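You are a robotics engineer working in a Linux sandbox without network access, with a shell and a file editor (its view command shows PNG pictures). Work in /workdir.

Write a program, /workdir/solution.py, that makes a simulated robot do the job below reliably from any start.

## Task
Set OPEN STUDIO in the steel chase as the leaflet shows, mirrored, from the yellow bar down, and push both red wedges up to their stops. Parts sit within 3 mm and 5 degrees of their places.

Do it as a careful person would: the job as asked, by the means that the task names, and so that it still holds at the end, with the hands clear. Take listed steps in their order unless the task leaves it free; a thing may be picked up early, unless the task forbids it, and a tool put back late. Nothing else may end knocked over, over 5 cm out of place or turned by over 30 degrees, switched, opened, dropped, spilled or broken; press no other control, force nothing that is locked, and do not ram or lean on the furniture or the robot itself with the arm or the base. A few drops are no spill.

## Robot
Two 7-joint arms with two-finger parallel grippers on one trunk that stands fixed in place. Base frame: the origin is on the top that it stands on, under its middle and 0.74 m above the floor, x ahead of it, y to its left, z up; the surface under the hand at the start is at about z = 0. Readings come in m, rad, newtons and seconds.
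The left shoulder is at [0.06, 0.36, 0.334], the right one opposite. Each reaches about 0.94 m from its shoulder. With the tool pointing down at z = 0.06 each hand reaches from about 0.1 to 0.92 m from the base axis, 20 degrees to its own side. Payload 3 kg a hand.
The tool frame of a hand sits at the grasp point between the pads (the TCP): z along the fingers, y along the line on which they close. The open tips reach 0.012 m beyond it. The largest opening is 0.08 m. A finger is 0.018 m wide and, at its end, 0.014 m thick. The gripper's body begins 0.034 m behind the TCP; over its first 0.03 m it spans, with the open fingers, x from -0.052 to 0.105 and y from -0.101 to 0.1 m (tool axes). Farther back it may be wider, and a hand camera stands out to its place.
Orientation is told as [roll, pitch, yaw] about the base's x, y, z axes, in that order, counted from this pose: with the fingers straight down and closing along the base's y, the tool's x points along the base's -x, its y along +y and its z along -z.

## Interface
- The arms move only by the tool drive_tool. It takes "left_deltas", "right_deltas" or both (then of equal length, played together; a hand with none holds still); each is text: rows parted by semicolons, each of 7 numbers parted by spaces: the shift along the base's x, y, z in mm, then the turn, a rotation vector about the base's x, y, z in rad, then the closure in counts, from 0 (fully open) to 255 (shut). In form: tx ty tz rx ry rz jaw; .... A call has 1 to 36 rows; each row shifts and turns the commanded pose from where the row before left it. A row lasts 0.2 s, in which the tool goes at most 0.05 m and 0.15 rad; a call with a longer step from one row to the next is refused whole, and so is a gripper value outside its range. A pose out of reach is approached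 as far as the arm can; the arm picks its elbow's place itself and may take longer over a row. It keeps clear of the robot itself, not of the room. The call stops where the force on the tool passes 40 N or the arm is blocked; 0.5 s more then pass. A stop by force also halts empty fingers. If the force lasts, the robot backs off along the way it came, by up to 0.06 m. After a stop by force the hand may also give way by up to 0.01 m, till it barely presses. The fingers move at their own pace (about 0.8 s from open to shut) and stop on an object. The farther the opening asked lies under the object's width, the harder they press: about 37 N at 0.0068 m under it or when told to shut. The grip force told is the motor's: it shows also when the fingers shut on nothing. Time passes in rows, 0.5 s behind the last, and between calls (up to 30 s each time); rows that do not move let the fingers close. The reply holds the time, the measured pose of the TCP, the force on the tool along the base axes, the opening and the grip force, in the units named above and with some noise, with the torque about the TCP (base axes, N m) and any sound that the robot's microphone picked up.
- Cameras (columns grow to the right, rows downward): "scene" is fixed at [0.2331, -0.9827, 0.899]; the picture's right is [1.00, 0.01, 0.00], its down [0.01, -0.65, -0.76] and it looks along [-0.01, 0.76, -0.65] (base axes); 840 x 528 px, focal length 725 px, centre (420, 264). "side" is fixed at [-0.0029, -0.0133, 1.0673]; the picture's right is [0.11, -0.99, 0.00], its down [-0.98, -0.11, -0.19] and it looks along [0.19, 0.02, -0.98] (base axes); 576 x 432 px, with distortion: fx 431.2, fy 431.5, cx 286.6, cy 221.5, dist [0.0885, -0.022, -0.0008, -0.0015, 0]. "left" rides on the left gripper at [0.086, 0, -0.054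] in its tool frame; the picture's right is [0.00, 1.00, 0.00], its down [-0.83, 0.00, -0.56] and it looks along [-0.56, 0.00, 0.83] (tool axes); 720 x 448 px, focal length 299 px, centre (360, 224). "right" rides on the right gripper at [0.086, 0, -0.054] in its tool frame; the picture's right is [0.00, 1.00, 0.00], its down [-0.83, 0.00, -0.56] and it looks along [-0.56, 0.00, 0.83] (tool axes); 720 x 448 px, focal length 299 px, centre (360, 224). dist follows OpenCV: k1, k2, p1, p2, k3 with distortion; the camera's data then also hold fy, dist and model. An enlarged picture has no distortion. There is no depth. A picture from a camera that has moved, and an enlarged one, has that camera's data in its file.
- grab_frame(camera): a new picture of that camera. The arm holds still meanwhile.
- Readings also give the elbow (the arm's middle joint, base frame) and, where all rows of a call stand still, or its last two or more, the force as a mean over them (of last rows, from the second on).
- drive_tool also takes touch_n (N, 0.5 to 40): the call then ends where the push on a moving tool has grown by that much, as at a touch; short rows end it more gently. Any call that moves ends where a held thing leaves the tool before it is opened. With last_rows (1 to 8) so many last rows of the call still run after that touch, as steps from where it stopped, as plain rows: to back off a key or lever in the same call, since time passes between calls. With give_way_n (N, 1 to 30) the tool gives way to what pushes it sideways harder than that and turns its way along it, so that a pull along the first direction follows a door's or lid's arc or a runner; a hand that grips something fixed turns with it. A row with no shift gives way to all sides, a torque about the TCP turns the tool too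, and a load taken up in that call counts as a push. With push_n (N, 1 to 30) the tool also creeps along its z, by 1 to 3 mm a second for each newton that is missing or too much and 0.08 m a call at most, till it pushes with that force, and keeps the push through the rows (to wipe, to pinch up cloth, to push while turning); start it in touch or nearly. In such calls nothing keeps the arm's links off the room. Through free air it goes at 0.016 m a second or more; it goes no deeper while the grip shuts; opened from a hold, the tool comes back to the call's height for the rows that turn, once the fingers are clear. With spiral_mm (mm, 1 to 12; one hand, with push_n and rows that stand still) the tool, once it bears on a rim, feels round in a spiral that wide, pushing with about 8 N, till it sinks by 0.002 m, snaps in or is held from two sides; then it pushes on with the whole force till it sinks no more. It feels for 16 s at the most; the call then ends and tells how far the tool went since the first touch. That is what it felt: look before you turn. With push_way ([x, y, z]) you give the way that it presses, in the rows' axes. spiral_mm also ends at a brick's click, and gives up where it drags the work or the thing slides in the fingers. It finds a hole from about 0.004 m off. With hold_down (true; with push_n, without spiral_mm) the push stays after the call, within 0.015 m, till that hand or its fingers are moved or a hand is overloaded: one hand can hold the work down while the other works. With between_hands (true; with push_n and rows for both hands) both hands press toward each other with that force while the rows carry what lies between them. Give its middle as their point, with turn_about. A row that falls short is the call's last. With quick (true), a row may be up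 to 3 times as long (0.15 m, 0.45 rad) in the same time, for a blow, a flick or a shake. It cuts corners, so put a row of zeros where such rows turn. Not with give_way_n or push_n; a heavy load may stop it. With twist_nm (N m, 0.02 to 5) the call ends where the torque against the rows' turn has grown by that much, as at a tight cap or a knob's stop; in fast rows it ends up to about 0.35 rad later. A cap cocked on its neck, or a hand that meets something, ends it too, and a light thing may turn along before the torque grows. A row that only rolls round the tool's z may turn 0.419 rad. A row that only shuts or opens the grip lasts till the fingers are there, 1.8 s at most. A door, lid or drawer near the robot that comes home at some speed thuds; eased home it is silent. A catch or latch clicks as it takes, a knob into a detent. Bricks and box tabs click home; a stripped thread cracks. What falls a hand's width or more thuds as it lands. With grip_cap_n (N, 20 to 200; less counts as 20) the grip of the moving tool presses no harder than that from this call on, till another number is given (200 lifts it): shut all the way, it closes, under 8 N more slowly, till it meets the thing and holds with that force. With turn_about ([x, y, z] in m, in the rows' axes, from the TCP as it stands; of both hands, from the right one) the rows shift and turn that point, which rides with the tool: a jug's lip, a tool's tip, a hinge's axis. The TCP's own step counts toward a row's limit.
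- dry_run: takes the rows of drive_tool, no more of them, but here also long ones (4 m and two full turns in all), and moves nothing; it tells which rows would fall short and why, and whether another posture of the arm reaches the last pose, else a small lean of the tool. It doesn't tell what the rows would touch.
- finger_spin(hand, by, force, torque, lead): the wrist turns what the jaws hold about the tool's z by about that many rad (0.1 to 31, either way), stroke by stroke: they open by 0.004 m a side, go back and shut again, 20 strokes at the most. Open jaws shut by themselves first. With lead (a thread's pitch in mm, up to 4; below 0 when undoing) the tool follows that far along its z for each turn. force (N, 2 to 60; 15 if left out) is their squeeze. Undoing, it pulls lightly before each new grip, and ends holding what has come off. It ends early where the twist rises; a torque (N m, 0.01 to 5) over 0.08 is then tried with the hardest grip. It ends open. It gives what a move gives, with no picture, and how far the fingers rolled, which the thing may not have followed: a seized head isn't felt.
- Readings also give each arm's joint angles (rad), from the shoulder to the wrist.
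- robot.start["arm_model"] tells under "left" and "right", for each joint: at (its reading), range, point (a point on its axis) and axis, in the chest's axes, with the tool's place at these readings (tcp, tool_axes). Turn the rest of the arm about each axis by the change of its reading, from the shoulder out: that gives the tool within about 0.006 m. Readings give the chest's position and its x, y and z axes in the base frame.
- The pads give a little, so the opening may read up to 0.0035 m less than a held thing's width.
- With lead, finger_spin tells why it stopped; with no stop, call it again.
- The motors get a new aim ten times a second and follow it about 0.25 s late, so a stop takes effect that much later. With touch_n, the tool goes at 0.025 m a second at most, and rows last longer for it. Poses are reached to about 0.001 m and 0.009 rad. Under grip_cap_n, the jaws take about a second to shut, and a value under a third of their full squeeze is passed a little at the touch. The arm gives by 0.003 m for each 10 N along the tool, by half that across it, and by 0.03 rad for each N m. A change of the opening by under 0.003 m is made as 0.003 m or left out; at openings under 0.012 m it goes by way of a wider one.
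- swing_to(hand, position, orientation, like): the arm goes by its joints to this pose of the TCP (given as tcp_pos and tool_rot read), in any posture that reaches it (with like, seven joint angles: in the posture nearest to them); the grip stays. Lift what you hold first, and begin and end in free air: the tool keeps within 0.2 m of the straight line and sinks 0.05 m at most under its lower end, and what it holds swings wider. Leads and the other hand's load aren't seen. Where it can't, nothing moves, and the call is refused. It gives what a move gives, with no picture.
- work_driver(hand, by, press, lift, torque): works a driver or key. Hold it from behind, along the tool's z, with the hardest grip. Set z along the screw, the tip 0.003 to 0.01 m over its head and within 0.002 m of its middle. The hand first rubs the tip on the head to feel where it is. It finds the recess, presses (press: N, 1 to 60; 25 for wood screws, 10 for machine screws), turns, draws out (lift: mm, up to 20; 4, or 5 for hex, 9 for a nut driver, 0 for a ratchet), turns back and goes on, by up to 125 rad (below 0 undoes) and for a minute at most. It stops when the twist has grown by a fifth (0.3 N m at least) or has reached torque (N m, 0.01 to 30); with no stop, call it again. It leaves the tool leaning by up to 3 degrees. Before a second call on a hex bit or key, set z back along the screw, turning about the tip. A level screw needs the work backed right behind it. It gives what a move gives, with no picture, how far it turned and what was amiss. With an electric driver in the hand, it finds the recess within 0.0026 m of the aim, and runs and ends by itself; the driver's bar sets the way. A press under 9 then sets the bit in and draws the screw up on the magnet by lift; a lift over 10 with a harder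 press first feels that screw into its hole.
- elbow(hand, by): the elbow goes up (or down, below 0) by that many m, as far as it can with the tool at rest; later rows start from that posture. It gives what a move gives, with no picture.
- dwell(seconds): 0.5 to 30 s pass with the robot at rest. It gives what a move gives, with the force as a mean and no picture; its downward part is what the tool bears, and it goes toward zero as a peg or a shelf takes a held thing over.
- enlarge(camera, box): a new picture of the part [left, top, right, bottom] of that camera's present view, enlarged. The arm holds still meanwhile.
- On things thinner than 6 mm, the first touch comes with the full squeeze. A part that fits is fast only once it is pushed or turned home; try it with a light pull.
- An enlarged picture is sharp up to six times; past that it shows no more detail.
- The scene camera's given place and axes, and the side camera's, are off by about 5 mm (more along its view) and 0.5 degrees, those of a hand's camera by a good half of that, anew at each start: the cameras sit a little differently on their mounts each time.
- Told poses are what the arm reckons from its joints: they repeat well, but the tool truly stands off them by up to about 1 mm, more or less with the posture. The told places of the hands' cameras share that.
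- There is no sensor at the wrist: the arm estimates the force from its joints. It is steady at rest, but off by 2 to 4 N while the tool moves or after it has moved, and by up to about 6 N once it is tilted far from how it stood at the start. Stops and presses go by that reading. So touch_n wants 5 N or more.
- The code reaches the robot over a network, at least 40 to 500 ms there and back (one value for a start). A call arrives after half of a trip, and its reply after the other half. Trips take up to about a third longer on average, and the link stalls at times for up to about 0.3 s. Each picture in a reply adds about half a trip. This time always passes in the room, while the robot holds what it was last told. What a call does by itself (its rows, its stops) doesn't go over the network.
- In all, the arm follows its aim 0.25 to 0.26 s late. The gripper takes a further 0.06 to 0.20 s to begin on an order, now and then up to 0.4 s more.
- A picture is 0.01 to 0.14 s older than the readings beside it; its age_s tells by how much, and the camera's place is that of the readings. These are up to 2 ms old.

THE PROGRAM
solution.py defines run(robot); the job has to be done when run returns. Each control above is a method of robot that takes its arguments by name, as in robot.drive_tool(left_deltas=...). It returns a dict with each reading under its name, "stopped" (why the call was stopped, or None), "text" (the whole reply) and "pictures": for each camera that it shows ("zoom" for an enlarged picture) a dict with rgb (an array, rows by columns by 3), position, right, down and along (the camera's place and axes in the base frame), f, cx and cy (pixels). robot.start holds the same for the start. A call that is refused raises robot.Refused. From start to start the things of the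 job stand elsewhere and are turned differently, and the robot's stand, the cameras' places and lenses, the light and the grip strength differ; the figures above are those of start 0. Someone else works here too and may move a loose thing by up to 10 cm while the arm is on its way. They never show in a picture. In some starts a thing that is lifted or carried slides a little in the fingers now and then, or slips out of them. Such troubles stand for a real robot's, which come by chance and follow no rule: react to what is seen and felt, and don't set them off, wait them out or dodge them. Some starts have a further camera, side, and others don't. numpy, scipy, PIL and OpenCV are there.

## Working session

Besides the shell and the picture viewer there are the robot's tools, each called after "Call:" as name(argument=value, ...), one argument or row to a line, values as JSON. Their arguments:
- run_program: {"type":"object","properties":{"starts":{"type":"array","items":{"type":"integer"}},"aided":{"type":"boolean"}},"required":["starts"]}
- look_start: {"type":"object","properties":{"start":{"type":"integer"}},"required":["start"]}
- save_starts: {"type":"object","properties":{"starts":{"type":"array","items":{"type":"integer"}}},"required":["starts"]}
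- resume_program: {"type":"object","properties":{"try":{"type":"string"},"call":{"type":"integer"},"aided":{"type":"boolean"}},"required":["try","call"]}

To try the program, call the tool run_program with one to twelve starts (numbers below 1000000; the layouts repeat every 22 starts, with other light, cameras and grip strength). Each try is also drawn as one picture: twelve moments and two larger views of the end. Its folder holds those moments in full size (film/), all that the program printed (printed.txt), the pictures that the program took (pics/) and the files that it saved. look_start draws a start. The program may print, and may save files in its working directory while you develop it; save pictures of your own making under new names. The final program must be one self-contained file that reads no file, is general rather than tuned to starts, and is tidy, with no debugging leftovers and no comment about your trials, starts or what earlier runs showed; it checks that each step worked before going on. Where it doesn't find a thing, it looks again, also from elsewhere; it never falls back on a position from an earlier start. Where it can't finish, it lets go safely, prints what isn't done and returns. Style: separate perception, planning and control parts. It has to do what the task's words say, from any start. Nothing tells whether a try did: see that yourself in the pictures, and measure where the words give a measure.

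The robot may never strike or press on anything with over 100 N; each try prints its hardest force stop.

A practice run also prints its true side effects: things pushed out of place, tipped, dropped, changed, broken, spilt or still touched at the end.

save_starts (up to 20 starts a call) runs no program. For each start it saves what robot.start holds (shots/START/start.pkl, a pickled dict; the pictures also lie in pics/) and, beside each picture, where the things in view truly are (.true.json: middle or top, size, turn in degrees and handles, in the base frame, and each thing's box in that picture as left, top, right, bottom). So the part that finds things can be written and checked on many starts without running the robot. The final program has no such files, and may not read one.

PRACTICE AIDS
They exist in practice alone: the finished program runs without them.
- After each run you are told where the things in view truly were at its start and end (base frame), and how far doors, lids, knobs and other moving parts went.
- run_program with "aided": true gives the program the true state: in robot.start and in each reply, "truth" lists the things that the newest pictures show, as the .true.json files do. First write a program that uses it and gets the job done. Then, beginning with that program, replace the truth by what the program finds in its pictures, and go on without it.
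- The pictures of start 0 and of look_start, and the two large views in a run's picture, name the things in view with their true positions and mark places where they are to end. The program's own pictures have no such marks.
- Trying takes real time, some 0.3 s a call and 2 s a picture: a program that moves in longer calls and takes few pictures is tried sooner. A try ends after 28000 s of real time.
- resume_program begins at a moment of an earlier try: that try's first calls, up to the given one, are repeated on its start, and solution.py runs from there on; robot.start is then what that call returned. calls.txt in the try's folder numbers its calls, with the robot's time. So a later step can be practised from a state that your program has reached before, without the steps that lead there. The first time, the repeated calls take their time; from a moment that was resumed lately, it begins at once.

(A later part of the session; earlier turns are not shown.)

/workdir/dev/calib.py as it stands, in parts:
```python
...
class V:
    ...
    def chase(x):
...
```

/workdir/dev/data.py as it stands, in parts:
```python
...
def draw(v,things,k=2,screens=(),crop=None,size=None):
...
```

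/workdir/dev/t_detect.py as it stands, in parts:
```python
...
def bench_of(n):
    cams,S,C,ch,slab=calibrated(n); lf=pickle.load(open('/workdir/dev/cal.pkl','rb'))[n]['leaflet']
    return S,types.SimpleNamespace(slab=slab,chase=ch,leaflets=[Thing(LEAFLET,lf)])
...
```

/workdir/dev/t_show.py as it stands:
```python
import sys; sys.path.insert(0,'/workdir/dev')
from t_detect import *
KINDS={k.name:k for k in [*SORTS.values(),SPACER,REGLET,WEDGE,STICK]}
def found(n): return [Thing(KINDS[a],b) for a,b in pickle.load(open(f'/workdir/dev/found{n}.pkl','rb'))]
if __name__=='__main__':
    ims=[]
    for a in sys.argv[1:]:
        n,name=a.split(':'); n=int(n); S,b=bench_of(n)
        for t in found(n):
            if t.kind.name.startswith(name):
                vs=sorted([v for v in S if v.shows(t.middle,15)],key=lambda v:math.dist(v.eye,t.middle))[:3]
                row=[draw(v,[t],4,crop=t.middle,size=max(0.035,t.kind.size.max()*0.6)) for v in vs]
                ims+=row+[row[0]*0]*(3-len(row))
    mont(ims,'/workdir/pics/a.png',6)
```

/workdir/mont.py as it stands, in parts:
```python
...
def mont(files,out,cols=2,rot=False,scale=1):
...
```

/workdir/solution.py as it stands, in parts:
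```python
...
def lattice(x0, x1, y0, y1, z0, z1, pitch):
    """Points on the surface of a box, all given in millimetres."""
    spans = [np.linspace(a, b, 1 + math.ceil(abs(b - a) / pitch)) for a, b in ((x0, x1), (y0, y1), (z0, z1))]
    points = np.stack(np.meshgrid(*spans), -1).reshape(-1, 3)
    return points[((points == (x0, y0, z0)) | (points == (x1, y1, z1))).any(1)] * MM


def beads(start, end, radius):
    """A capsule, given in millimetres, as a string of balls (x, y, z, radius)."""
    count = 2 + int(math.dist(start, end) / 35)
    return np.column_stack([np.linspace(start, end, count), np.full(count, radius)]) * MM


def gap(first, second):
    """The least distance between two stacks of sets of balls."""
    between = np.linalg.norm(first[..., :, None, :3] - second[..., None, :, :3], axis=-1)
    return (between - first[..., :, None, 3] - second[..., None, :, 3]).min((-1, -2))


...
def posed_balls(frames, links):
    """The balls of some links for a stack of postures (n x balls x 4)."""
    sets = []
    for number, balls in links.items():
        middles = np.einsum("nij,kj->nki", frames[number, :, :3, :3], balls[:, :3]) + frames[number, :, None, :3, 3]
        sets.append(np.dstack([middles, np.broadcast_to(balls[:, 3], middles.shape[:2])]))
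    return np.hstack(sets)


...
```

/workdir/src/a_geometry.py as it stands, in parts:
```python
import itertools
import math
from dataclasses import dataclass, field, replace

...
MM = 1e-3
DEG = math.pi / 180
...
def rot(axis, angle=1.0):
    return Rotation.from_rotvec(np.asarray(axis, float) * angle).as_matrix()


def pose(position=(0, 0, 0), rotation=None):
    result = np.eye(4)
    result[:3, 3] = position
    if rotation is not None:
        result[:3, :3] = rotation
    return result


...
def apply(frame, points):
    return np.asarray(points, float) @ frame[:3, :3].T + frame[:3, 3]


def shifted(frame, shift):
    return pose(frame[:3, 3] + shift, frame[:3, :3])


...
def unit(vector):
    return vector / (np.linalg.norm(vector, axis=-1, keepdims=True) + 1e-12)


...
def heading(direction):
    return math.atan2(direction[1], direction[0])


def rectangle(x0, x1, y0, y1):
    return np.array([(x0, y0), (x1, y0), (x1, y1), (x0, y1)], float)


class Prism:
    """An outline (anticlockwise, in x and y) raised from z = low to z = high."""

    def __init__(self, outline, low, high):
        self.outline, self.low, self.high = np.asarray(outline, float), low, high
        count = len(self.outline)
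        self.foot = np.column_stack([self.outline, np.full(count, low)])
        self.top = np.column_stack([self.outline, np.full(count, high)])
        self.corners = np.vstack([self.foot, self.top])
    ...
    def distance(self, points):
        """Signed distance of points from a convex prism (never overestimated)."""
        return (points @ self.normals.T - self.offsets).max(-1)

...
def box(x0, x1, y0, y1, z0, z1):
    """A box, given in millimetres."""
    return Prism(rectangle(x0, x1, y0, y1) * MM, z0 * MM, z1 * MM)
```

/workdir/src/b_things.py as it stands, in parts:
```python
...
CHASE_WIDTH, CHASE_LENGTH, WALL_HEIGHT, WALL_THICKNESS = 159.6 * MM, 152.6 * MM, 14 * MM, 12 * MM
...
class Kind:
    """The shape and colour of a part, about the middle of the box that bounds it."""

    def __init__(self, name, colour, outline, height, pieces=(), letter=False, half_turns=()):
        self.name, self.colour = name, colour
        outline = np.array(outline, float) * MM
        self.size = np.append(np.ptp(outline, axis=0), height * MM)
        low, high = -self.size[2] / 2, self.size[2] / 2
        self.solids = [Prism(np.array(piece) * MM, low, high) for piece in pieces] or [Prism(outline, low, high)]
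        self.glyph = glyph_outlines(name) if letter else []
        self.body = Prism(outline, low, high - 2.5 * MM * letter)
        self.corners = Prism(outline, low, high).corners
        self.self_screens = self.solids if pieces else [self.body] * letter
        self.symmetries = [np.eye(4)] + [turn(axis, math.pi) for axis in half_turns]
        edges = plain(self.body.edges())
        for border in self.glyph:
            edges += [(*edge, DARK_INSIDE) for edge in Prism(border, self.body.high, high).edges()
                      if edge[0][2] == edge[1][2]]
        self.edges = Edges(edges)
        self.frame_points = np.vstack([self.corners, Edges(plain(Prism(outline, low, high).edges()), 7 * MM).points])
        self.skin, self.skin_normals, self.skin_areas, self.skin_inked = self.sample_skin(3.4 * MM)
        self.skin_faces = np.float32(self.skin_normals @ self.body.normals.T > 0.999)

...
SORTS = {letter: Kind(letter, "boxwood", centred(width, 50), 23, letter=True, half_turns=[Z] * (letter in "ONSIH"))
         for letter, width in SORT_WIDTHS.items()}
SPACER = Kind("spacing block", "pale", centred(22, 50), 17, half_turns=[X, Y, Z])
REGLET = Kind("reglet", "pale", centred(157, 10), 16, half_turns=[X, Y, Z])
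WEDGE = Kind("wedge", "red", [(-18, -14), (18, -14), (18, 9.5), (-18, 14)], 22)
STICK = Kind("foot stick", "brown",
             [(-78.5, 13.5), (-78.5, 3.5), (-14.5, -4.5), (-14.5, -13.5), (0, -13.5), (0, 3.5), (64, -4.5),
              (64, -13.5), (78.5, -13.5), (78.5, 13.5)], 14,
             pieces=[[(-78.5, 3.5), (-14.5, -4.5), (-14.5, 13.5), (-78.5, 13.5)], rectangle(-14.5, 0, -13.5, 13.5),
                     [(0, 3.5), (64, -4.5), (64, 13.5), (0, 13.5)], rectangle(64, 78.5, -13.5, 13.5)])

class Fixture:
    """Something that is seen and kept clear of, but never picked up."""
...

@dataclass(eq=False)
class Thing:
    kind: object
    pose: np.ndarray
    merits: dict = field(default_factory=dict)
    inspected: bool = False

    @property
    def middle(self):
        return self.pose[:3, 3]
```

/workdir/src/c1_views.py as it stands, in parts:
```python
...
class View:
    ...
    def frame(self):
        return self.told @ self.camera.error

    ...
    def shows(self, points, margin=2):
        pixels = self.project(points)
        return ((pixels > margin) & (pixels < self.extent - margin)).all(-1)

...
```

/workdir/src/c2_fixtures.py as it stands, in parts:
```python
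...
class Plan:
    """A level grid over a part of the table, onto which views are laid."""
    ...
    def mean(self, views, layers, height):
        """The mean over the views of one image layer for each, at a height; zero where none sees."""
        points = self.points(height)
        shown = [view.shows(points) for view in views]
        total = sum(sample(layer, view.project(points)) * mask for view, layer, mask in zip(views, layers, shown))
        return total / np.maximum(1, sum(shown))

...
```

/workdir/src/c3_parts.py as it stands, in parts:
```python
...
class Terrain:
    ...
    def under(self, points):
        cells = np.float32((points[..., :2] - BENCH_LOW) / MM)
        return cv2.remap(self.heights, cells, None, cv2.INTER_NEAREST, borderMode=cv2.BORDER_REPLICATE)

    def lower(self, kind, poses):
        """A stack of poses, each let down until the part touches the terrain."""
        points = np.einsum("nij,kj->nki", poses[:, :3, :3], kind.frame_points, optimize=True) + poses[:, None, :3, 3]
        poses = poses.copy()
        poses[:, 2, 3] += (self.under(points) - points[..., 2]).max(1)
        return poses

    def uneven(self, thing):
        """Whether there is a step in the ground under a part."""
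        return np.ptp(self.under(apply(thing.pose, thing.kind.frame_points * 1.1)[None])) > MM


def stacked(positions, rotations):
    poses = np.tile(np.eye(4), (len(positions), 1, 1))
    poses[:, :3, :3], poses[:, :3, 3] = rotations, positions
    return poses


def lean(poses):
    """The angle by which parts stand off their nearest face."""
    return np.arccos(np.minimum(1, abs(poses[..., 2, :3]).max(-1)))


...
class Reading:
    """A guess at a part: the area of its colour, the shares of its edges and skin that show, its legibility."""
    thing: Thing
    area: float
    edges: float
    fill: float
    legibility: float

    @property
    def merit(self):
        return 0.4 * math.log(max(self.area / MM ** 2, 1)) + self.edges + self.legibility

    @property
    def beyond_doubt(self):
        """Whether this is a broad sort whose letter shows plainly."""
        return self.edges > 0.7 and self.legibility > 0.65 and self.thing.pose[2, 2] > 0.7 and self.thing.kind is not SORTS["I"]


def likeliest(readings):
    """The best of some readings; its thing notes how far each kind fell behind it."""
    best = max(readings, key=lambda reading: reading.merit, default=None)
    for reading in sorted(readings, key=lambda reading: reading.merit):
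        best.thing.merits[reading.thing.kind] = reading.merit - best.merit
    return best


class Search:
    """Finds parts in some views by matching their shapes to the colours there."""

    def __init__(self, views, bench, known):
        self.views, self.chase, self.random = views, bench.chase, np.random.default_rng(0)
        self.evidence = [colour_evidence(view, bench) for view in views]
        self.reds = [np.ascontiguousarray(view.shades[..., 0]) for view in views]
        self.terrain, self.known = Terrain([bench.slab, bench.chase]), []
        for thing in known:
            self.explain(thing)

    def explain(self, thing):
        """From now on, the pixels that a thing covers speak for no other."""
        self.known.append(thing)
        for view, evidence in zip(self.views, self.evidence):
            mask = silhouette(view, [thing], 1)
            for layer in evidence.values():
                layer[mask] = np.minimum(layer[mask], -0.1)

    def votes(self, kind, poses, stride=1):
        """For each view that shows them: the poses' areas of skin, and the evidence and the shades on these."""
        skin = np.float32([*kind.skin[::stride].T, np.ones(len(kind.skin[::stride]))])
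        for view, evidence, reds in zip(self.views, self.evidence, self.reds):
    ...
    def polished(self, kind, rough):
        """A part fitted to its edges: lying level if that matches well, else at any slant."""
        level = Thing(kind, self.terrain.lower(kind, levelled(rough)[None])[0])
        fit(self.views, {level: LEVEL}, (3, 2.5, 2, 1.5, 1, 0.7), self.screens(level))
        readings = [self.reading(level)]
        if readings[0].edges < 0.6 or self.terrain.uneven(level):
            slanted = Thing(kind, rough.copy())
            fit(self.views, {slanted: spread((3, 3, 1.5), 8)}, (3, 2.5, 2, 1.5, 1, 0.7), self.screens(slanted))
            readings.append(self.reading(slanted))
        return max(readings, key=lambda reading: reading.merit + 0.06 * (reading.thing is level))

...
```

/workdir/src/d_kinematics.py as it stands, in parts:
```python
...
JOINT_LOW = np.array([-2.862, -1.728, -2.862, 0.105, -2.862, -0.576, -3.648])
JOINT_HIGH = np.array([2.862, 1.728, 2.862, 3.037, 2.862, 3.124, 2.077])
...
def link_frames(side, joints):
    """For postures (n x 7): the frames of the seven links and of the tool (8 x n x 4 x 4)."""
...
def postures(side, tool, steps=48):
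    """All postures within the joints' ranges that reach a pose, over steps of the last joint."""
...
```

```bash
cd /workdir && python3 - <<'EOF'
p='/workdir/src/a_geometry.py'; s=open(p).read()
s=s.replace('''import itertools
import math
''','''import functools
import itertools
import math
''')
s=s.replace('''def shifted(frame, shift):
    return pose(frame[:3, 3] + shift, frame[:3, :3])
''','''def carried(frames, points):
    """Points as each of a stack of frames carries them."""
    return np.float32(points) @ np.float32(frames[..., :3, :3]).swapaxes(-1, -2) + np.float32(frames[..., None, :3, 3])


def stacked(positions, rotations):
    frames = np.tile(np.eye(4), (len(positions), 1, 1))
    frames[:, :3, :3], frames[:, :3, 3] = rotations, positions
    return frames


def shifted(frames, shift):
    frames = frames.copy()
    frames[..., :3, 3] += shift
    return frames
''')
s=s.replace('''class Prism:''','''def circle(x, y, radius):
    angles = np.arange(20) * math.pi / 10
    return np.column_stack([x + radius * np.cos(angles), y + radius * np.sin(angles)])


class Prism:''')
open(p,'w').write(s)

p='/workdir/src/c3_parts.py'; s=open(p).read()
a=s.index('def stacked'); b=s.index('def lean(')
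s=s[:a]+s[b:]
s=s.replace('''        points = np.einsum("nij,kj->nki", poses[:, :3, :3], kind.frame_points, optimize=True) + poses[:, None, :3, 3]
        poses = poses.copy()
        poses[:, 2, 3] += (self.under(points) - points[..., 2]).max(1)
        return poses
''','''        points = carried(poses, kind.frame_points)
        return shifted(poses, (self.under(points) - points[..., 2]).max(1)[:, None] * Z)
''')
s=s.replace('''    def uneven(self, thing):
        """Whether there is a step in the ground under a part."""
        return np.ptp(self.under(apply(thing.pose, thing.kind.frame_points * 1.1)[None])) > MM
''','''    def uneven(self, kind, poses):
        """For a stack of poses: whether there is a step in the ground under the part."""
        return np.ptp(self.under(carried(poses, kind.frame_points * 1.1)), axis=1) > MM
''').replace("self.terrain.uneven(level)","self.terrain.uneven(kind, level.pose[None])[0]")
open(p,'w').write(s)

p='/workdir/src/b_things.py'; s=open(p).read()
s=s.replace('''    def __init__(self, name, colour, outline, height, pieces=(), letter=False, half_turns=()):
''','''    def __init__(self, name, colour, outline, height, pieces=(), letter=False, half_turns=(), pinches=()):
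''')
s=s.replace('''        self.corners = Prism(outline, low, high).corners
''','''        self.corners = Prism(outline, low, high).corners
        self.pinches = pinches or [(self.body, axis) for axis in range(3) if self.size[axis] < 60 * MM]
''')
s=s.replace('''    """The shape and colour of a part, about the middle of the box that bounds it."""
''','''    """The shape and colour of a part, about the middle of the box that bounds it.

    Its pinches are the blocks within it that can be gripped, each with the axis to close along.
    """
''')
s=s.replace('''[(-18, -14), (18, -14), (18, 9.5), (-18, 14)], 22)''','''[(-18, -14), (18, -14), (18, 9.5), (-18, 14)], 22,
             pinches=[(box(-18, 18, -14, 9.5, -11, 11), 0), (box(-12, 12, -14, 12, -11, 11), 1),
                      (box(-18, 18, -14, 9.5, -11, 11), 2)])''')
s=s.replace('''rectangle(64, 78.5, -13.5, 13.5)])''','''rectangle(64, 78.5, -13.5, 13.5)],
             pinches=[(box(-14.5, 0, -13.5, -4.5, -7, 7), 0), (box(-14.5, 0, -13.5, 13.5, -7, 7), 1),
                      (box(64, 78.5, -13.5, 13.5, -7, 7), 1), (box(-65, -35, 0, 13.5, -7, 7), 1),
                      (box(20, 45, -0.5, 13.5, -7, 7), 1), (box(-60, 60, 0, 13.5, -7, 7), 2)])''')
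s=s.replace('''

@dataclass(eq=False)
class Thing:''','''TABLE = Fixture("table", [box(-500, 1200, -1200, 1200, -100, 0)])
ROBOT_FEET = Fixture("robot", [Prism(circle(0.06, y, 0.078), 0, 0.3) for y in (-0.36, 0.36)] + [Prism(circle(0, 0, 0.06), 0, 1)])
KEEP_CLEAR = Fixture("robot", [Prism(circle(0.067, y, 0.0965), 0.028, 0.19) for y in (-0.354, 0.354)])


@dataclass(eq=False)
class Thing:''')
s=s.replace('''    pose: np.ndarray
    merits''','''    pose: np.ndarray = field(default_factory=lambda: np.eye(4))
    merits''')
s+='''
    @property
    def corners(self):
        return apply(self.pose, self.kind.corners)


@dataclass(eq=False)
class Slot:
    """A part's place in the chase (home), where it is lowered (entry) and where it is let go (drop)."""
    kind: Kind
    home: np.ndarray
    entry: np.ndarray
    drop: np.ndarray


def forme():
    """The slots in the order of the leaflet.  Type reads mirrored, so each line starts on the right."""
    slots, right, head = [], CHASE_WIDTH / 2, CHASE_LENGTH / 2

    def add(kind, x, y, entry, drop):
        home = pose([x, y, kind.size[2] / 2])
        slots.append(Slot(kind, home, shifted(home, np.append(entry, 0) * MM), shifted(home, np.append(drop, 0) * MM)))

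    for line in ([SPACER, *map(SORTS.get, "OPEN"), SPACER], [REGLET], [*map(SORTS.get, "STUDIO")]):
        edge, y = right, head - line[0].size[1] / 2
        for kind in line[:-1]:
            add(kind, edge - kind.size[0] / 2, y, (-2.5, -FINGER_ROOM), (0, -FINGER_ROOM))
            edge -= kind.size[0]
        add(line[-1], (edge - right) / 2, y, (0, -FINGER_ROOM), (0, -FINGER_ROOM))
        head -= line[0].size[1]
    stick = right - STICK.size[0] / 2
    add(STICK, stick, head - STICK.size[1] / 2, (-stick / MM, -2.5), (0, 0))
    for stop in STICK_STOPS:
        add(WEDGE, stick + stop - WEDGE.size[0] / 2, (WEDGE.size[1] - CHASE_LENGTH + MM) / 2, (-22, 1.4), (-22, 1.4))
    return slots


FINGER_ROOM = 21
STICK_STOPS = (64 * MM, -14.5 * MM)
'''
open(p,'w').write(s)
EOF
cat > src/e_body.py <<'EOF'

def lattice(x0, x1, y0, y1, z0, z1, pitch):
    """Points on the surface of a box, all given in millimetres."""
    spans = [np.linspace(a, b, 1 + math.ceil(abs(b - a) / pitch)) for a, b in ((x0, x1), (y0, y1), (z0, z1))]
    points = np.stack(np.meshgrid(*spans), -1).reshape(-1, 3)
    return points[((points == (x0, y0, z0)) | (points == (x1, y1, z1))).any(1)] * MM


def beads(start, end, radius):
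    """A capsule, given in millimetres, as a string of balls (x, y, z, radius)."""
    count = 2 + int(math.dist(start, end) / 35)
    return np.column_stack([np.linspace(start, end, count), np.full(count, radius)]) * MM


def gap(first, second):
    """The least distance between two stacks of sets of balls."""
    between = np.linalg.norm(first[..., :, None, :3] - second[..., None, :, :3], axis=-1)
    return (between - first[..., :, None, 3] - second[..., None, :, 3]).min((-1, -2))


# The hand in the tool's frame: the shut fingers, and the body with its camera.
WIDE_OPEN, FINGER_TIP, FINGER_THICKNESS = 80 * MM, 12 * MM, 14.5 * MM
FINGER = np.vstack([lattice(-9, 9, 0, 14.5, -7, 12, 6.5), lattice(-10, 10, 2, 20, -16, -12, 7),
                    lattice(-10.5, 10.5, 2, 27, -34, -22, 9)])
FINGERS, FINGER_SIDES = np.vstack([FINGER, FINGER * (1, -1, 1)]), np.repeat([Y, -Y], len(FINGER), 0)
PALM = np.vstack([lattice(-20, 20, -101, 101, -90, -34, 14), lattice(-31, 31, -55, 55, -100, -46, 16),
                  lattice(-52, -27, -16, 16, -84, -46, 13), lattice(72, 96, -22, 22, -74, -46, 12),
                  lattice(90, 106, -22, 22, -84, -62, 12), lattice(30, 90, -12, 12, -100, -78, 15)])
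DOWN = np.diag([-1.0, 1.0, -1.0])
CAMERA_MOUNT = pose([0.086, 0, -0.054], rot(Y, -0.597) @ rot(Z, math.pi / 2))

# Each arm as balls, by the number of the frame that they ride on.
UPPER_LINKS = [(0, beads((0, 0, -300), (0, 0, -60), 60)), (0, beads((0, -70, 0), (0, 70, 0), 60)),
               (1, beads((0, 0, 0), (0, 0, 240), 58))]
MIDDLE_LINKS = [(3, beads((0, -55, 0), (0, 55, 0), 58)), (4, beads((0, 0, -300), (0, 0, -200), 58))]
WRIST_LINKS = [(4, beads((0, 75, -170), (0, 85, -20), 35)), (5, beads((0, -35, 0), (0, 70, 0), 50)),
               (7, beads((0, 0, -250), (0, 0, -125), 46)), (7, beads((0, -45, -130), (0, 45, -130), 32))]
HAND_LINKS = [(7, np.vstack([beads((0, -75, -75), (0, 75, -75), 28), beads((0, -82, -52), (0, 82, -52), 22),
                             beads((-35, 0, -65), (-35, 0, -65), 24), beads((45, 0, -85), (90, 0, -66), 24),
                             beads((0, -42, -20), (0, 42, -20), 15), beads((0, -36, 0), (0, 36, 0), 12)]))]
STAND = np.vstack([beads((-20, -360, 20), (55, -360, 20), 78), beads((-20, 360, 20), (55, 360, 20), 78),
                   beads((-30, 0, 20), (20, 0, 90), 45), beads((-10, 0, 100), (-10, 0, 1000), 30)])


def posed_balls(frames, links):
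    """The balls of some links for a stack of postures (n x balls x 4)."""
    return np.hstack([np.dstack([carried(frames[number], balls[:, :3]), np.tile(balls[:, 3], (frames.shape[1], 1))])
                      for number, balls in links])


class Obstacles:
    """Things that a hand or its load could touch, and how much room they leave (3 cm at the most)."""
    HORIZON = 30 * MM

    def __init__(self, things):
        self.solids = []
        for thing in things:
            for solid in thing.kind.solids:
                corners, normals = apply(thing.pose, solid.corners), solid.normals @ thing.pose[:3, :3].T
                self.solids.append((np.float32(normals), np.float32(solid.offsets + normals @ thing.middle)[:, None],
                                    corners.min(0), corners.max(0)))

    def room(self, points, radii=0.0):
        """For each set in a stack of sets of points (or balls): its least distance."""
        flat, reach = np.ascontiguousarray(points.reshape(-1, 3).T), self.HORIZON + np.max(radii)
        least = np.full(flat.shape[1], reach, np.float32)
        lowest, highest = flat.min(1, initial=9), flat.max(1, initial=-9)
        for normals, offsets, low, high in self.solids:
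            if (low - reach < highest).all() and (high + reach > lowest).all():
                near = np.flatnonzero((flat[2] < high[2] + reach) & (flat[0] > low[0] - reach) & (flat[0] < high[0] + reach)
                                      & (flat[1] > low[1] - reach) & (flat[1] < high[1] + reach))
                least[near] = np.minimum(least[near], (normals @ flat[:, near] - offsets).max(0))
        return (least.reshape(points.shape[:-1]) - radii).min(-1)

    def hand_room(self, tools, openings):
        """For a stack of tool poses: the room round the hand."""
        spans = np.broadcast_to(openings, len(tools))[:, None, None] / 2
        room = self.room(carried(tools, FINGERS + FINGER_SIDES * spans))
        clear = room > -MM
        room[clear] = np.minimum(room[clear], self.room(carried(tools[clear], PALM)) - 1.5 * MM)
        return room

    def part_room(self, kind, poses):
        return self.room(carried(poses, kind.frame_points))


ROBOT_GUARD = Obstacles([Thing(KEEP_CLEAR)])
HOME_POSTURE = np.array([0.4, 0.0, 0.0, 2.3, 0.0, 0.85, -0.6])


def strain(joints):
    """How awkward postures are: near the ends of the joints' ranges, or with the arm wrung."""
    margins = np.minimum(joints - JOINT_LOW, JOINT_HIGH - joints)
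    return 6 * (np.maximum(0.35 - margins, 0) ** 2).sum(-1) + (joints - HOME_POSTURE) ** 2 @ [0.05, 0.1, 0.15, 0, 0.15, 0.1, 0.02]


@dataclass(eq=False)
class Arm:
    """An arm as the planner sees it: its posture, and that of the other arm while this one works."""
    side: str
    joints: np.ndarray
    other_joints: np.ndarray

    def __post_init__(self):
        frames = link_frames("left" if self.side == "right" else "right", self.other_joints)
        self.other = np.vstack([STAND, posed_balls(frames, UPPER_LINKS + MIDDLE_LINKS + WRIST_LINKS + HAND_LINKS)[0]])

    def room(self, joints, obstacles):
        """For a stack of postures: the room that the links have beyond what the robot demands."""
        frames = link_frames(self.side, joints)
        upper, middle, wrist, hand = (posed_balls(frames, links) for links in (UPPER_LINKS, MIDDLE_LINKS, WRIST_LINKS, HAND_LINKS))
        links = np.hstack([middle, wrist])
        return np.minimum.reduce([gap(wrist, upper) - 30 * MM, gap(hand, upper) - 20 * MM, gap(links, self.other) - 30 * MM,
                                  gap(hand, self.other) - 10 * MM, obstacles.room(links[..., :3], links[0, :, 3]) - 15 * MM])

    def reach(self, tool, near, obstacles):
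        """The cost of the best posture at a pose, coming from another one, and that posture."""
        found = postures(self.side, tool)
        costs = strain(found) + abs(found - near) @ [0.1, 0.1, 0.15, 0.1, 0.2, 0.1, 0.06]
        order = np.argsort(costs)
        for batch in (order[:6], order[6:60:3]):
            if len(batch) and (clear := batch[self.room(found[batch], obstacles) > 0]).size:
                return costs[clear[0]], found[clear[0]]
        return math.inf, near

    def tour(self, tools, obstacles):
        """The cost of visiting some poses in turn, and the posture at the first."""
        total, visited = 0, [self.joints]
        for tool in tools:
            cost, joints = self.reach(tool, visited[-1], obstacles) if total < math.inf else (0, None)
            total += cost
            visited.append(joints)
        return total, visited[1]
EOF
cat > src/f_grasps.py <<'EOF'

# =====================================================================================
# Planning: grasps, and where a part can be taken with them.
# =====================================================================================

GRASP = np.dtype([("hold", float, (4, 4)), ("width", float), ("cost", float), ("turn", int),
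                  ("way", float, 3), ("room", float), ("slack", float)])
PAD = np.array([(x, 0, z) for x in np.linspace(-8, 8, 7) for z in np.linspace(-5.5, 11, 7)]) * MM
PAD_MIDDLE = PAD.mean(0)
PICK_SLACK, RELEASE_SLACK, HOVER, SIDESTEP = 6 * MM, 5 * MM, 65 * MM, 35 * MM


@functools.cache
def all_grasps(kind):
    """The ways to hold a part: the tool's pose in the part's frame (hold) and the width between the pads."""
    groups = []
    for (block, axis), sign, angle in itertools.product(kind.pinches, (1, -1), np.arange(0, 360, 10) * DEG):
        low, high, closing = block.corners.min(0), block.corners.max(0), sign * np.eye(3)[axis]
        spans = [[(low[i] + high[i]) / 2] if i == axis else np.linspace(low[i] - 3.5 * MM, high[i] + 3.5 * MM, 9) for i in range(3)]
        middles = np.array(list(itertools.product(*spans)))
        along = rot(closing, angle) @ np.eye(3)[axis - 1]
        rotation = np.column_stack([np.cross(closing, along), closing, along])
        group = np.zeros(len(middles), GRASP)
        group["hold"] = stacked(middles - rotation @ PAD_MIDDLE, rotation)
        pads = carried(group["hold"], PAD)
        overlap = ((pads > low) & (pads < high)).all(2).mean(1)
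        group["width"], group["turn"], group["slack"] = high[axis] - low[axis], len(groups), PICK_SLACK
        group["cost"] = 0.2 / np.maximum(overlap, 0.01) + np.linalg.norm(middles, axis=1) / (50 * MM)
        groups.append(group[overlap > 0.17])
    return np.concatenate(groups)


def tilt(tools):
    """The angle by which the fingers point away from straight down."""
    return np.arccos(np.clip(-tools[..., 2, 2], -1, 1))


def best_of_each_turn(grasps):
    grasps = grasps[np.argsort(grasps["cost"])]
    return grasps[np.sort(np.unique(grasps["turn"], return_index=True)[1])]


def crowding(room, wanted):
    """A cost for having less room than is wanted."""
    return np.maximum(0, 1 - room / wanted)


def retreat(frames, way):
    """The two waypoints by which a hand or a part leaves a spot: first along a way, then straight up."""
    step = SIDESTEP * way
    return shifted(frames, step), shifted(frames, step + (HOVER - step[..., 2:]) * Z)


def ways_out(obstacles, kind, places, holds, openings):
    """For parts held at some places: the best direction in which to come and go, and the room on that way."""
    tools = places @ holds
    closing, places = tools[:, :3, 1], np.broadcast_to(places, tools.shape)
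    best_way, best_room = np.zeros((len(tools), 3)), np.full(len(tools), -1.0)
    for way in (unit(Z - closing[:, 2:] * closing), -tools[:, :3, 2]):
        room, hover = np.where((best_room < 5 * MM) & ((way * best_way).sum(1) < 0.995), 1.0, -1.0), retreat(tools, way)[1]
        for back in (0, 8 * MM, 20 * MM, SIDESTEP, None):
            clear = room > 0
            stage = hover[clear] if back is None else shifted(tools[clear], back * way[clear])
            rooms = [room[clear], obstacles.hand_room(stage, WIDE_OPEN if back is None else openings[clear]),
                     ROBOT_GUARD.hand_room(stage, WIDE_OPEN) + 3 * MM]
            if back:
                rooms.append(obstacles.part_room(kind, shifted(places[clear], back * way[clear])) + 2 * MM)
            room[clear] = np.minimum.reduce(rooms)
        better = room > best_room
        best_way[better], best_room[better] = way[better], room[better]
    return best_way, best_room


def pickable(grasps, thing, obstacles):
    """Those of some grasps with which a part can be picked up where it lies."""
    tools = thing.pose @ grasps["hold"]
    grasps = grasps[(tilt(tools) < 72 * DEG) & (abs(tools[:, 2, 1]) < 0.6)]
    openings = grasps["width"] + grasps["slack"]
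    grasps = grasps[obstacles.hand_room(thing.pose @ grasps["hold"], openings) > 1.5 * MM]
    grasps = grasps[Obstacles([Thing(thing.kind)]).hand_room(grasps["hold"], grasps["width"] + grasps["slack"]) > MM]
    grasps["way"], grasps["room"] = ways_out(obstacles, thing.kind, thing.pose, grasps["hold"], grasps["width"] + grasps["slack"])
    grasps["cost"] += 1.5 * crowding(grasps["room"], 5 * MM) + 0.3 * tilt(thing.pose @ grasps["hold"]) ** 2
    return grasps[grasps["room"] > 1.5 * MM]


def settable(grasps, slot, chase, obstacles, least_room=1.2 * MM):
    """Those of some grasps that leave the fingers room when the part is set into its slot."""
    places = [chase.pose @ shifted(place @ symmetry, 0) for place in (slot.entry, slot.drop) for symmetry in [np.eye(4)]]
    grasps = grasps[tilt(places[0] @ grasps["hold"]) < 45 * DEG]
    room = np.full(len(grasps), 1.0)
    for place in places:
        clear = room > 0
        room[clear] = np.minimum(room[clear], obstacles.hand_room(place @ grasps["hold"][clear], grasps["width"][clear] + RELEASE_SLACK))
    grasps["cost"] += 2 * crowding(room, 3 * MM) + 3 * tilt(places[0] @ grasps["hold"])
    return grasps[room > least_room]


def flips_needed(kind, rotation):
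    """How many quarter turns part a pose from lying face up."""
    return round(1 - max((rotation @ symmetry[:3, :3])[2, 2] for symmetry in kind.symmetries))


def face_up(thing):
    """Of the poses that a part's symmetries allow, choose one that is most nearly face up."""
    thing.pose = max((thing.pose @ symmetry for symmetry in thing.kind.symmetries), key=lambda frame: round(frame[2, 2], 3))
EOF
cat > dev/t_plan0.py <<'EOF'
import sys; sys.path.insert(0,'/workdir/dev')
from t_show import *
def world(n):
    S,b=bench_of(n); F=found(n)
    for t in F: face_up(t)
    return b,F
if __name__=='__main__':
  for n in map(int,sys.argv[1:]):
    b,F=world(n); fixed=[Thing(TABLE),Thing(ROBOT_FEET),b.slab,b.chase,*b.leaflets]
    out=[]
    for t in F:
        t0=time.time(); G=all_grasps(t.kind); t1=time.time()
        P=pickable(G,t,Obstacles(fixed+[o for o in F if o is not t]))
        out.append(f'{t.kind.name[:3]} {len(G)}/{len(P)}/{len(best_of_each_turn(P))} {t1-t0:.1f}+{time.time()-t1:.1f}s')
    print(n,'; '.join(out))
EOF
OMP_NUM_THREADS=1 python3 dev/t_plan0.py 0 18 21
```

```text
0 wed 15144/1009/40 0.1+0.4s; wed 15144/681/35 0.0+0.2s; P 15544/9/2 0.0+0.2s; E 15512/327/22 0.0+0.2s; P 15544/296/22 0.0+0.2s; L 15480/186/12 0.0+0.2s; N 15768/883/40 0.0+0.3s; H 15736/703/38 0.0+0.3s; U 15672/726/37 0.0+0.4s; D 15672/718/32 0.0+0.3s; O 15736/767/30 0.0+0.3s; O 15736/939/36 0.0+0.4s; S 15576/948/37 0.1+0.4s; I 15096/309/23 0.0+0.2s; foo 28672/825/79 0.1+0.6s; spa 15416/733/37 0.0+0.3s; spa 15416/588/35 0.0+0.3s; reg 10048/22/4 0.0+0.1s
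18 wed 15144/1018/40 0.0+0.4s; wed 15144/770/21 0.0+0.2s; P 15544/232/12 0.0+0.2s; U 15672/184/10 0.0+0.2s; N 15768/986/39 0.0+0.3s; E 15512/214/15 0.0+0.2s; P 15544/401/24 0.0+0.2s; H 15736/934/38 0.0+0.3s; O 15736/879/37 0.0+0.3s; L 15480/239/20 0.0+0.2s; D 15672/114/14 0.0+0.2s; O 15736/769/38 0.0+0.4s; U 15672/925/36 0.0+0.4s; I 15096/0/0 0.0+0.2s; foo 28672/812/77 0.0+0.5s; spa 15416/588/33 0.0+0.3s; spa 15416/650/33 0.0+0.3s; reg 10048/43/10 0.0+0.0s
21 wed 15144/1000/38 0.0+0.3s; wed 15144/638/38 0.0+0.2s; N 15768/195/10 0.0+0.2s; P 15544/817/40 0.0+0.3s; E 15512/346/23 0.0+0.2s; S 15576/224/14 0.0+0.2s; T 15544/88/11 0.0+0.2s; H 15736/833/40 0.0+0.3s; I 15096/5/2 0.0+0.2s; L 15480/202/17 0.0+0.2s; O 15736/869/37 0.0+0.3s; D 15672/964/39 0.0+0.4s; U 15672/674/33 0.0+0.3s; N 15768/961/39 0.0+0.3s; foo 28672/1199/77 0.0+0.6s; spa 15416/294/24 0.0+0.2s; spa 15416/768/36 0.0+0.3s; reg 10048/57/11 0.0+0.1s
```

```bash
cd /workdir && cat > dev/t_plan1.py <<'EOF'
import sys; sys.path.insert(0,'/workdir/dev')
from t_plan0 import *
PARKQ=np.array([-0.5,0,0,2.3,0,0.85,-0.6])
def one(n):
    b,F=world(n); fixed=[Thing(TABLE),Thing(ROBOT_FEET),b.slab,b.chase,*b.leaflets]; out=[]
    for t in F:
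        ob=Obstacles(fixed+[o for o in F if o is not t])
        P=best_of_each_turn(pickable(all_grasps(t.kind),t,ob))
        if len(P)>14: continue
        ok=[]
        for g in P:
            for s in('left','right'):
                c,q=Arm(s,HOME_POSTURE,PARKQ).reach(t.pose@g['hold'],HOME_POSTURE,ob)
                if c<9: ok.append((round(c+g['cost'],1),s[0],round(tilt(t.pose@g['hold'])/DEG),round(g['room']*1000,1)))
        if len(ok)<6:
            d=t.middle[:2]-(0.067,0.354*np.sign(t.middle[1])); la=t.pose[:3,np.argmax(t.kind.size)]
            out.append(f"{n} {t.kind.name[:3]} {t.middle*1000} r{np.hypot(*d)*1000:.0f} az{heading(d)/DEG:.0f} rel{((heading(la)-heading(d))/DEG+90)%180-90:.0f} up{t.pose[2,2]:.2f} turns {len(P)} {[tuple(map(str,o)) for o in sorted(ok)[:2]]}")
    return out
if __name__=='__main__':
    import multiprocessing as mp
    with mp.Pool(2) as p:
        for r in p.imap(one,range(22)):
            for l in r: print(l)
EOF
OMP_NUM_THREADS=1 python3 dev/t_plan1.py
```

```text
0 P [155.66 269.23  13.13] r123 az-44 rel-51 up0.00 turns 2 [('1.9', 'r', '30', '4.4'), ('2.3', 'r', '20', '3.0')]
1 I [154.23  24.74   5.99] r341 az-75 rel28 up0.00 turns 0 []
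4 E [117.95 245.43  11.43] r120 az-65 rel42 up1.00 turns 2 [('2.3', 'r', '10', '2.9'), ('3.6', 'r', '30', '3.2')]
7 I [158.13 252.46   6.01] r136 az-48 rel-72 up-0.00 turns 0 []
8 T [147.18 498.6   11.57] r165 az61 rel87 up1.00 turns 6 [('2.8', 'l', '60', '1.9'), ('3.1', 'l', '40', '2.3')]
10 E [146.87 282.38  12.09] r107 az-42 rel-50 up0.00 turns 0 []
14 T [141.08 247.83  11.74] r129 az-55 rel23 up1.00 turns 2 [('1.7', 'r', '10', '2.4'), ('1.7', 'r', '20', '4.6')]
18 I [125.31 445.86  11.57] r109 az58 rel-50 up1.00 turns 0 []
20 T [119.49 458.    11.63] r116 az63 rel84 up1.00 turns 4 [('1.8', 'l', '50', '3.9'), ('2.7', 'l', '60', '2.0')]
21 I [129.06 451.49  11.54] r116 az58 rel47 up1.00 turns 2 [('3.8', 'l', '20', '4.7'), ('3.8', 'l', '30', '4.7')]
```

```bash
cd /workdir && python3 - <<'EOF'
p='/workdir/src/b_things.py'; s=open(p).read()
s=s.replace('''[(self.body, axis) for axis in range(3) if self.size[axis] < 60 * MM]''','''[pinch for pinch in ((self.body, 0), (self.body, 1), (self.solids[0], 2))
                                   if self.size[pinch[1]] < 60 * MM]''')
open(p,'w').write(s)
p='/workdir/src/f_grasps.py'; s=open(p).read()
s=s.replace('''GRASP = np.dtype([("hold", float, (4, 4)), ("width", float),''','''GRASP = np.dtype([("hold", float, (4, 4)), ("aim", float, (4, 4)), ("width", float),''')
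s=s.replace('''        group["hold"] = stacked(''','''        group["hold"] = group["aim"] = stacked(''')
a=s.index('def pickable'); b=s.index('def settable')
s=s[:a]+'''def skewed(grasps, thing, angle):
    """Grasps that come at a part askew; the closing fingers turn it straight."""
    grasps, swing = grasps.copy(), rot(thing.pose[2, :3], angle)
    pads = carried(grasps["hold"], PAD_MIDDLE[None])[:, 0]
    grasps["aim"] = shifted(pose(rotation=swing) @ grasps["hold"], pads - pads @ swing.T)
    grasps["slack"] += 34 * MM * abs(math.sin(angle))
    grasps["cost"] += 4 * abs(angle)
    return grasps[grasps["width"] + grasps["slack"] < WIDE_OPEN]


def pickable(grasps, thing, obstacles):
    """Those of some grasps with which a part can be picked up where it lies."""
    tools = thing.pose @ grasps["aim"]
    grasps = grasps[(tilt(tools) < 72 * DEG) & (abs(tools[:, 2, 1]) < 0.6)]
    grasps = grasps[obstacles.hand_room(thing.pose @ grasps["aim"], grasps["width"] + grasps["slack"]) > 1.5 * MM]
    grasps = grasps[Obstacles([Thing(thing.kind)]).hand_room(grasps["aim"], grasps["width"] + grasps["slack"]) > MM]
    grasps["way"], grasps["room"] = ways_out(obstacles, thing.kind, thing.pose, grasps["aim"], grasps["width"] + grasps["slack"])
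    grasps["cost"] += 1.5 * crowding(grasps["room"], 5 * MM) + 0.3 * tilt(thing.pose @ grasps["aim"]) ** 2
    return grasps[grasps["room"] > 1.5 * MM]


'''+s[b:]
open(p,'w').write(s)
p='/workdir/dev/t_plan1.py'; s=open(p).read()
s=s.replace("        if len(P)>14: continue\n","        if len(P)>14: continue\n        if len(P)<3: P=np.concatenate([P]+[best_of_each_turn(pickable(skewed(all_grasps(t.kind),t,a*DEG),t,ob)) for a in(-24,-12,12,24)])\n")
s=s.replace("t.pose@g['hold']","t.pose@g['aim']").replace("round(g['room']*1000,1))","round(g['room']*1000,1),round(g['slack']*1000))").replace("len(ok)<6","len(ok)<6 or P['slack'].max()>0.007")
open(p,'w').write(s)
EOF
OMP_NUM_THREADS=1 python3 dev/t_plan1.py
```

```text
0 P [155.66 269.23  13.13] r123 az-44 rel-51 up0.00 turns 3 [('1.9', 'r', '30', '4.4', '6'), ('2.3', 'r', '20', '3.0', '6')]
1 I [154.23  24.74   5.99] r341 az-75 rel28 up0.00 turns 2 []
4 E [117.95 245.43  11.43] r120 az-65 rel42 up1.00 turns 13 [('2.3', 'r', '10', '2.9', '6'), ('2.4', 'r', '20', '5.0', '13')]
7 I [158.13 252.46   6.01] r136 az-48 rel-72 up-0.00 turns 0 []
8 T [147.18 498.6   11.57] r165 az61 rel87 up1.00 turns 6 [('2.8', 'l', '60', '1.9', '6'), ('3.1', 'l', '40', '2.3', '6')]
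10 E [146.87 282.38  12.09] r107 az-42 rel-50 up0.00 turns 2 [('3.7', 'r', '30', '3.4', '6'), ('4.3', 'r', '30', '3.1', '20')]
14 T [141.08 247.83  11.74] r129 az-55 rel23 up1.00 turns 16 [('1.7', 'r', '10', '2.4', '6'), ('1.7', 'r', '20', '4.6', '6')]
18 I [125.31 445.86  11.57] r109 az58 rel-50 up1.00 turns 2 [('5.3', 'l', '30', '3.8', '13'), ('5.9', 'l', '30', '5.2', '20')]
20 T [119.49 458.    11.63] r116 az63 rel84 up1.00 turns 4 [('1.8', 'l', '50', '3.9', '6'), ('2.7', 'l', '60', '2.0', '6')]
21 I [129.06 451.49  11.54] r116 az58 rel47 up1.00 turns 7 [('3.8', 'l', '20', '4.7', '6'), ('3.8', 'l', '30', '4.7', '6')]
```

```bash
cd /workdir && cat > dev/t_crop.py <<'EOF'
import sys; sys.path.insert(0,'/workdir/dev')
from t_plan0 import *
ims=[]
for a in sys.argv[1:]:
    n,name=a.split(':'); n=int(n); S,b=bench_of(n)
    t=[t for t in found(n) if t.kind.name.startswith(name)][0]
    v=min([v for v in S if v.shows(t.middle,15)],key=lambda v:math.dist(v.eye,t.middle))
    ims.append(cv2.resize(draw(v,[t],4,crop=t.middle,size=0.09),None,fx=1.5,fy=1.5)); print(n,t.pose,b.slab.middle)
mont(ims,'/workdir/pics/a.png',4)
EOF
python3 dev/t_crop.py 1:I 7:I 18:I 21:I
```

```text
1 [[-0.    0.68  0.74  0.15]
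 [-0.   -0.74  0.68  0.02]
 [ 1.   -0.    0.    0.01]
 [ 0.    0.    0.    1.  ]] [0.32 0.16 0.01]
7 [[ 0.   -0.5   0.87  0.16]
 [-0.   -0.87 -0.5   0.25]
 [ 1.   -0.   -0.    0.01]
 [ 0.    0.    0.    1.  ]] [0.32 0.06 0.01]
18 [[ 0.13  0.99 -0.    0.13]
 [-0.99  0.13  0.    0.45]
 [ 0.   -0.    1.    0.01]
 [ 0.    0.    0.    1.  ]] [0.32 0.16 0.01]
21 [[-0.97  0.26 -0.    0.13]
 [-0.26 -0.97 -0.    0.45]
 [-0.    0.    1.    0.01]
 [ 0.    0.    0.    1.  ]] [0.32 0.16 0.01]
```

View /workdir/pics/a.png

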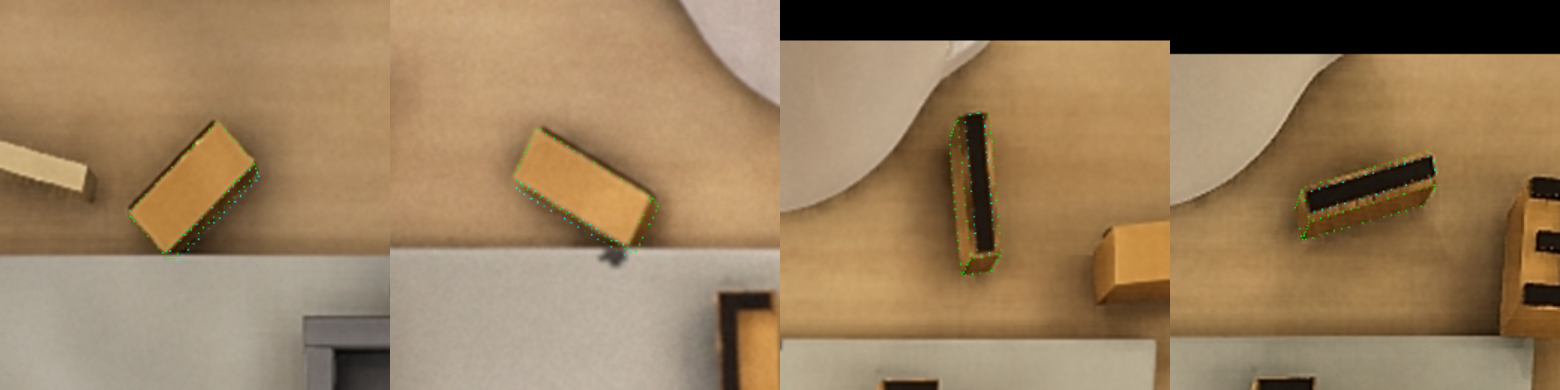

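```bash
cd /workdir && cat > dev/t_plan2.py <<'EOF'
import sys; sys.path.insert(0,'/workdir/dev')
from t_plan1 import *
for a in sys.argv[1:]:
    n,name=a.split(':'); b,F=world(int(n)); t=[t for t in F if t.kind.name.startswith(name)][0]
    ob=Obstacles([Thing(TABLE),Thing(ROBOT_FEET),b.slab,b.chase,*b.leaflets]+[o for o in F if o is not t])
    for sk in (0,-12,12,-24,24,-36,36,-45,45):
        P=best_of_each_turn(pickable(skewed(all_grasps(t.kind),t,sk*DEG),t,ob))
        for g in P[:3]:
            T=t.pose@g['aim']; r=[]
            for s in('left','right'):
                A=Arm(s,HOME_POSTURE,PARKQ); c,q=A.reach(T,HOME_POSTURE,ob); Q=postures(s,T)
                r.append(f"{s[0]} {c:.1f} n{len(Q)} room{A.room(Q,ob).max()*1000 if len(Q) else 0:.0f}")
            print(a,sk,len(P),f"w{g['width']*1000:.0f} tilt{tilt(T)/DEG:.0f} room{g['room']*1000:.1f} cost{g['cost']:.1f}",T[:3,2],r)
EOF
OMP_NUM_THREADS=1 python3 dev/t_plan2.py 1:I 7:I 18:I
```

```text
1:I 24 2 w23 tilt10 room1.8 cost3.3 [ 0.16 -0.07 -0.98] ['l inf n81 room-2', 'r inf n38 room-2']
1:I 24 2 w23 tilt10 room1.8 cost3.3 [ 0.16 -0.07 -0.98] ['l inf n69 room-2', 'r inf n33 room-2']
1:I 36 2 w23 tilt20 room3.2 cost4.0 [ 0.34 -0.07 -0.94] ['l inf n96 room-41', 'r inf n38 room-41']
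1:I 36 2 w23 tilt10 room1.9 cost4.0 [ 0.17 -0.03 -0.98] ['l inf n70 room-5', 'r inf n44 room-5']
18:I 12 1 w12 tilt30 room3.8 cost2.7 [-0.47 -0.17 -0.87] ['l 2.7 n14 room15', 'r inf n0 room0']
18:I 24 1 w12 tilt30 room5.2 cost3.1 [-0.43 -0.26 -0.87] ['l 2.7 n15 room15', 'r inf n0 room0']
18:I 36 1 w12 tilt30 room5.2 cost4.0 [-0.36 -0.34 -0.87] ['l 2.8 n22 room15', 'r inf n0 room0']
```

```bash
cd /workdir && cat > dev/t_mast.py <<'EOF'
import sys; sys.path.insert(0,'/workdir/dev')
from t_plan0 import *
ims=[]
for n in (1,4,9):
    S,b=bench_of(n); plan=Plan((-0.02,-0.2),(0.2,0.2),0.8*MM)
    for v in (S[4],S[1]) if 0 else sorted(S,key=lambda v:abs(v.eye[1]))[:2]:
        im=np.dstack([plan.mean([v],[v.rgb[...,c].astype(np.float32)],0.0) for c in (2,1,0)]).astype(np.uint8).copy()
        cv2.circle(im,(25,250),75,(0,255,0),1); ims.append(im)
mont(ims,'/workdir/pics/a.png',6)
mont([f'/workdir/shots/{n}/pics/000_scene.png' for n in (1,7)],'/workdir/pics/b.png',2)
EOF
python3 dev/t_mast.py; ls shots/1/pics
```

```text
000_left.json
000_left.png
000_left.true.json
000_right.json
000_right.png
000_right.true.json
000_scene.json
000_scene.png
000_scene.true.json
000_side.json
000_side.png
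000_side.true.json
```

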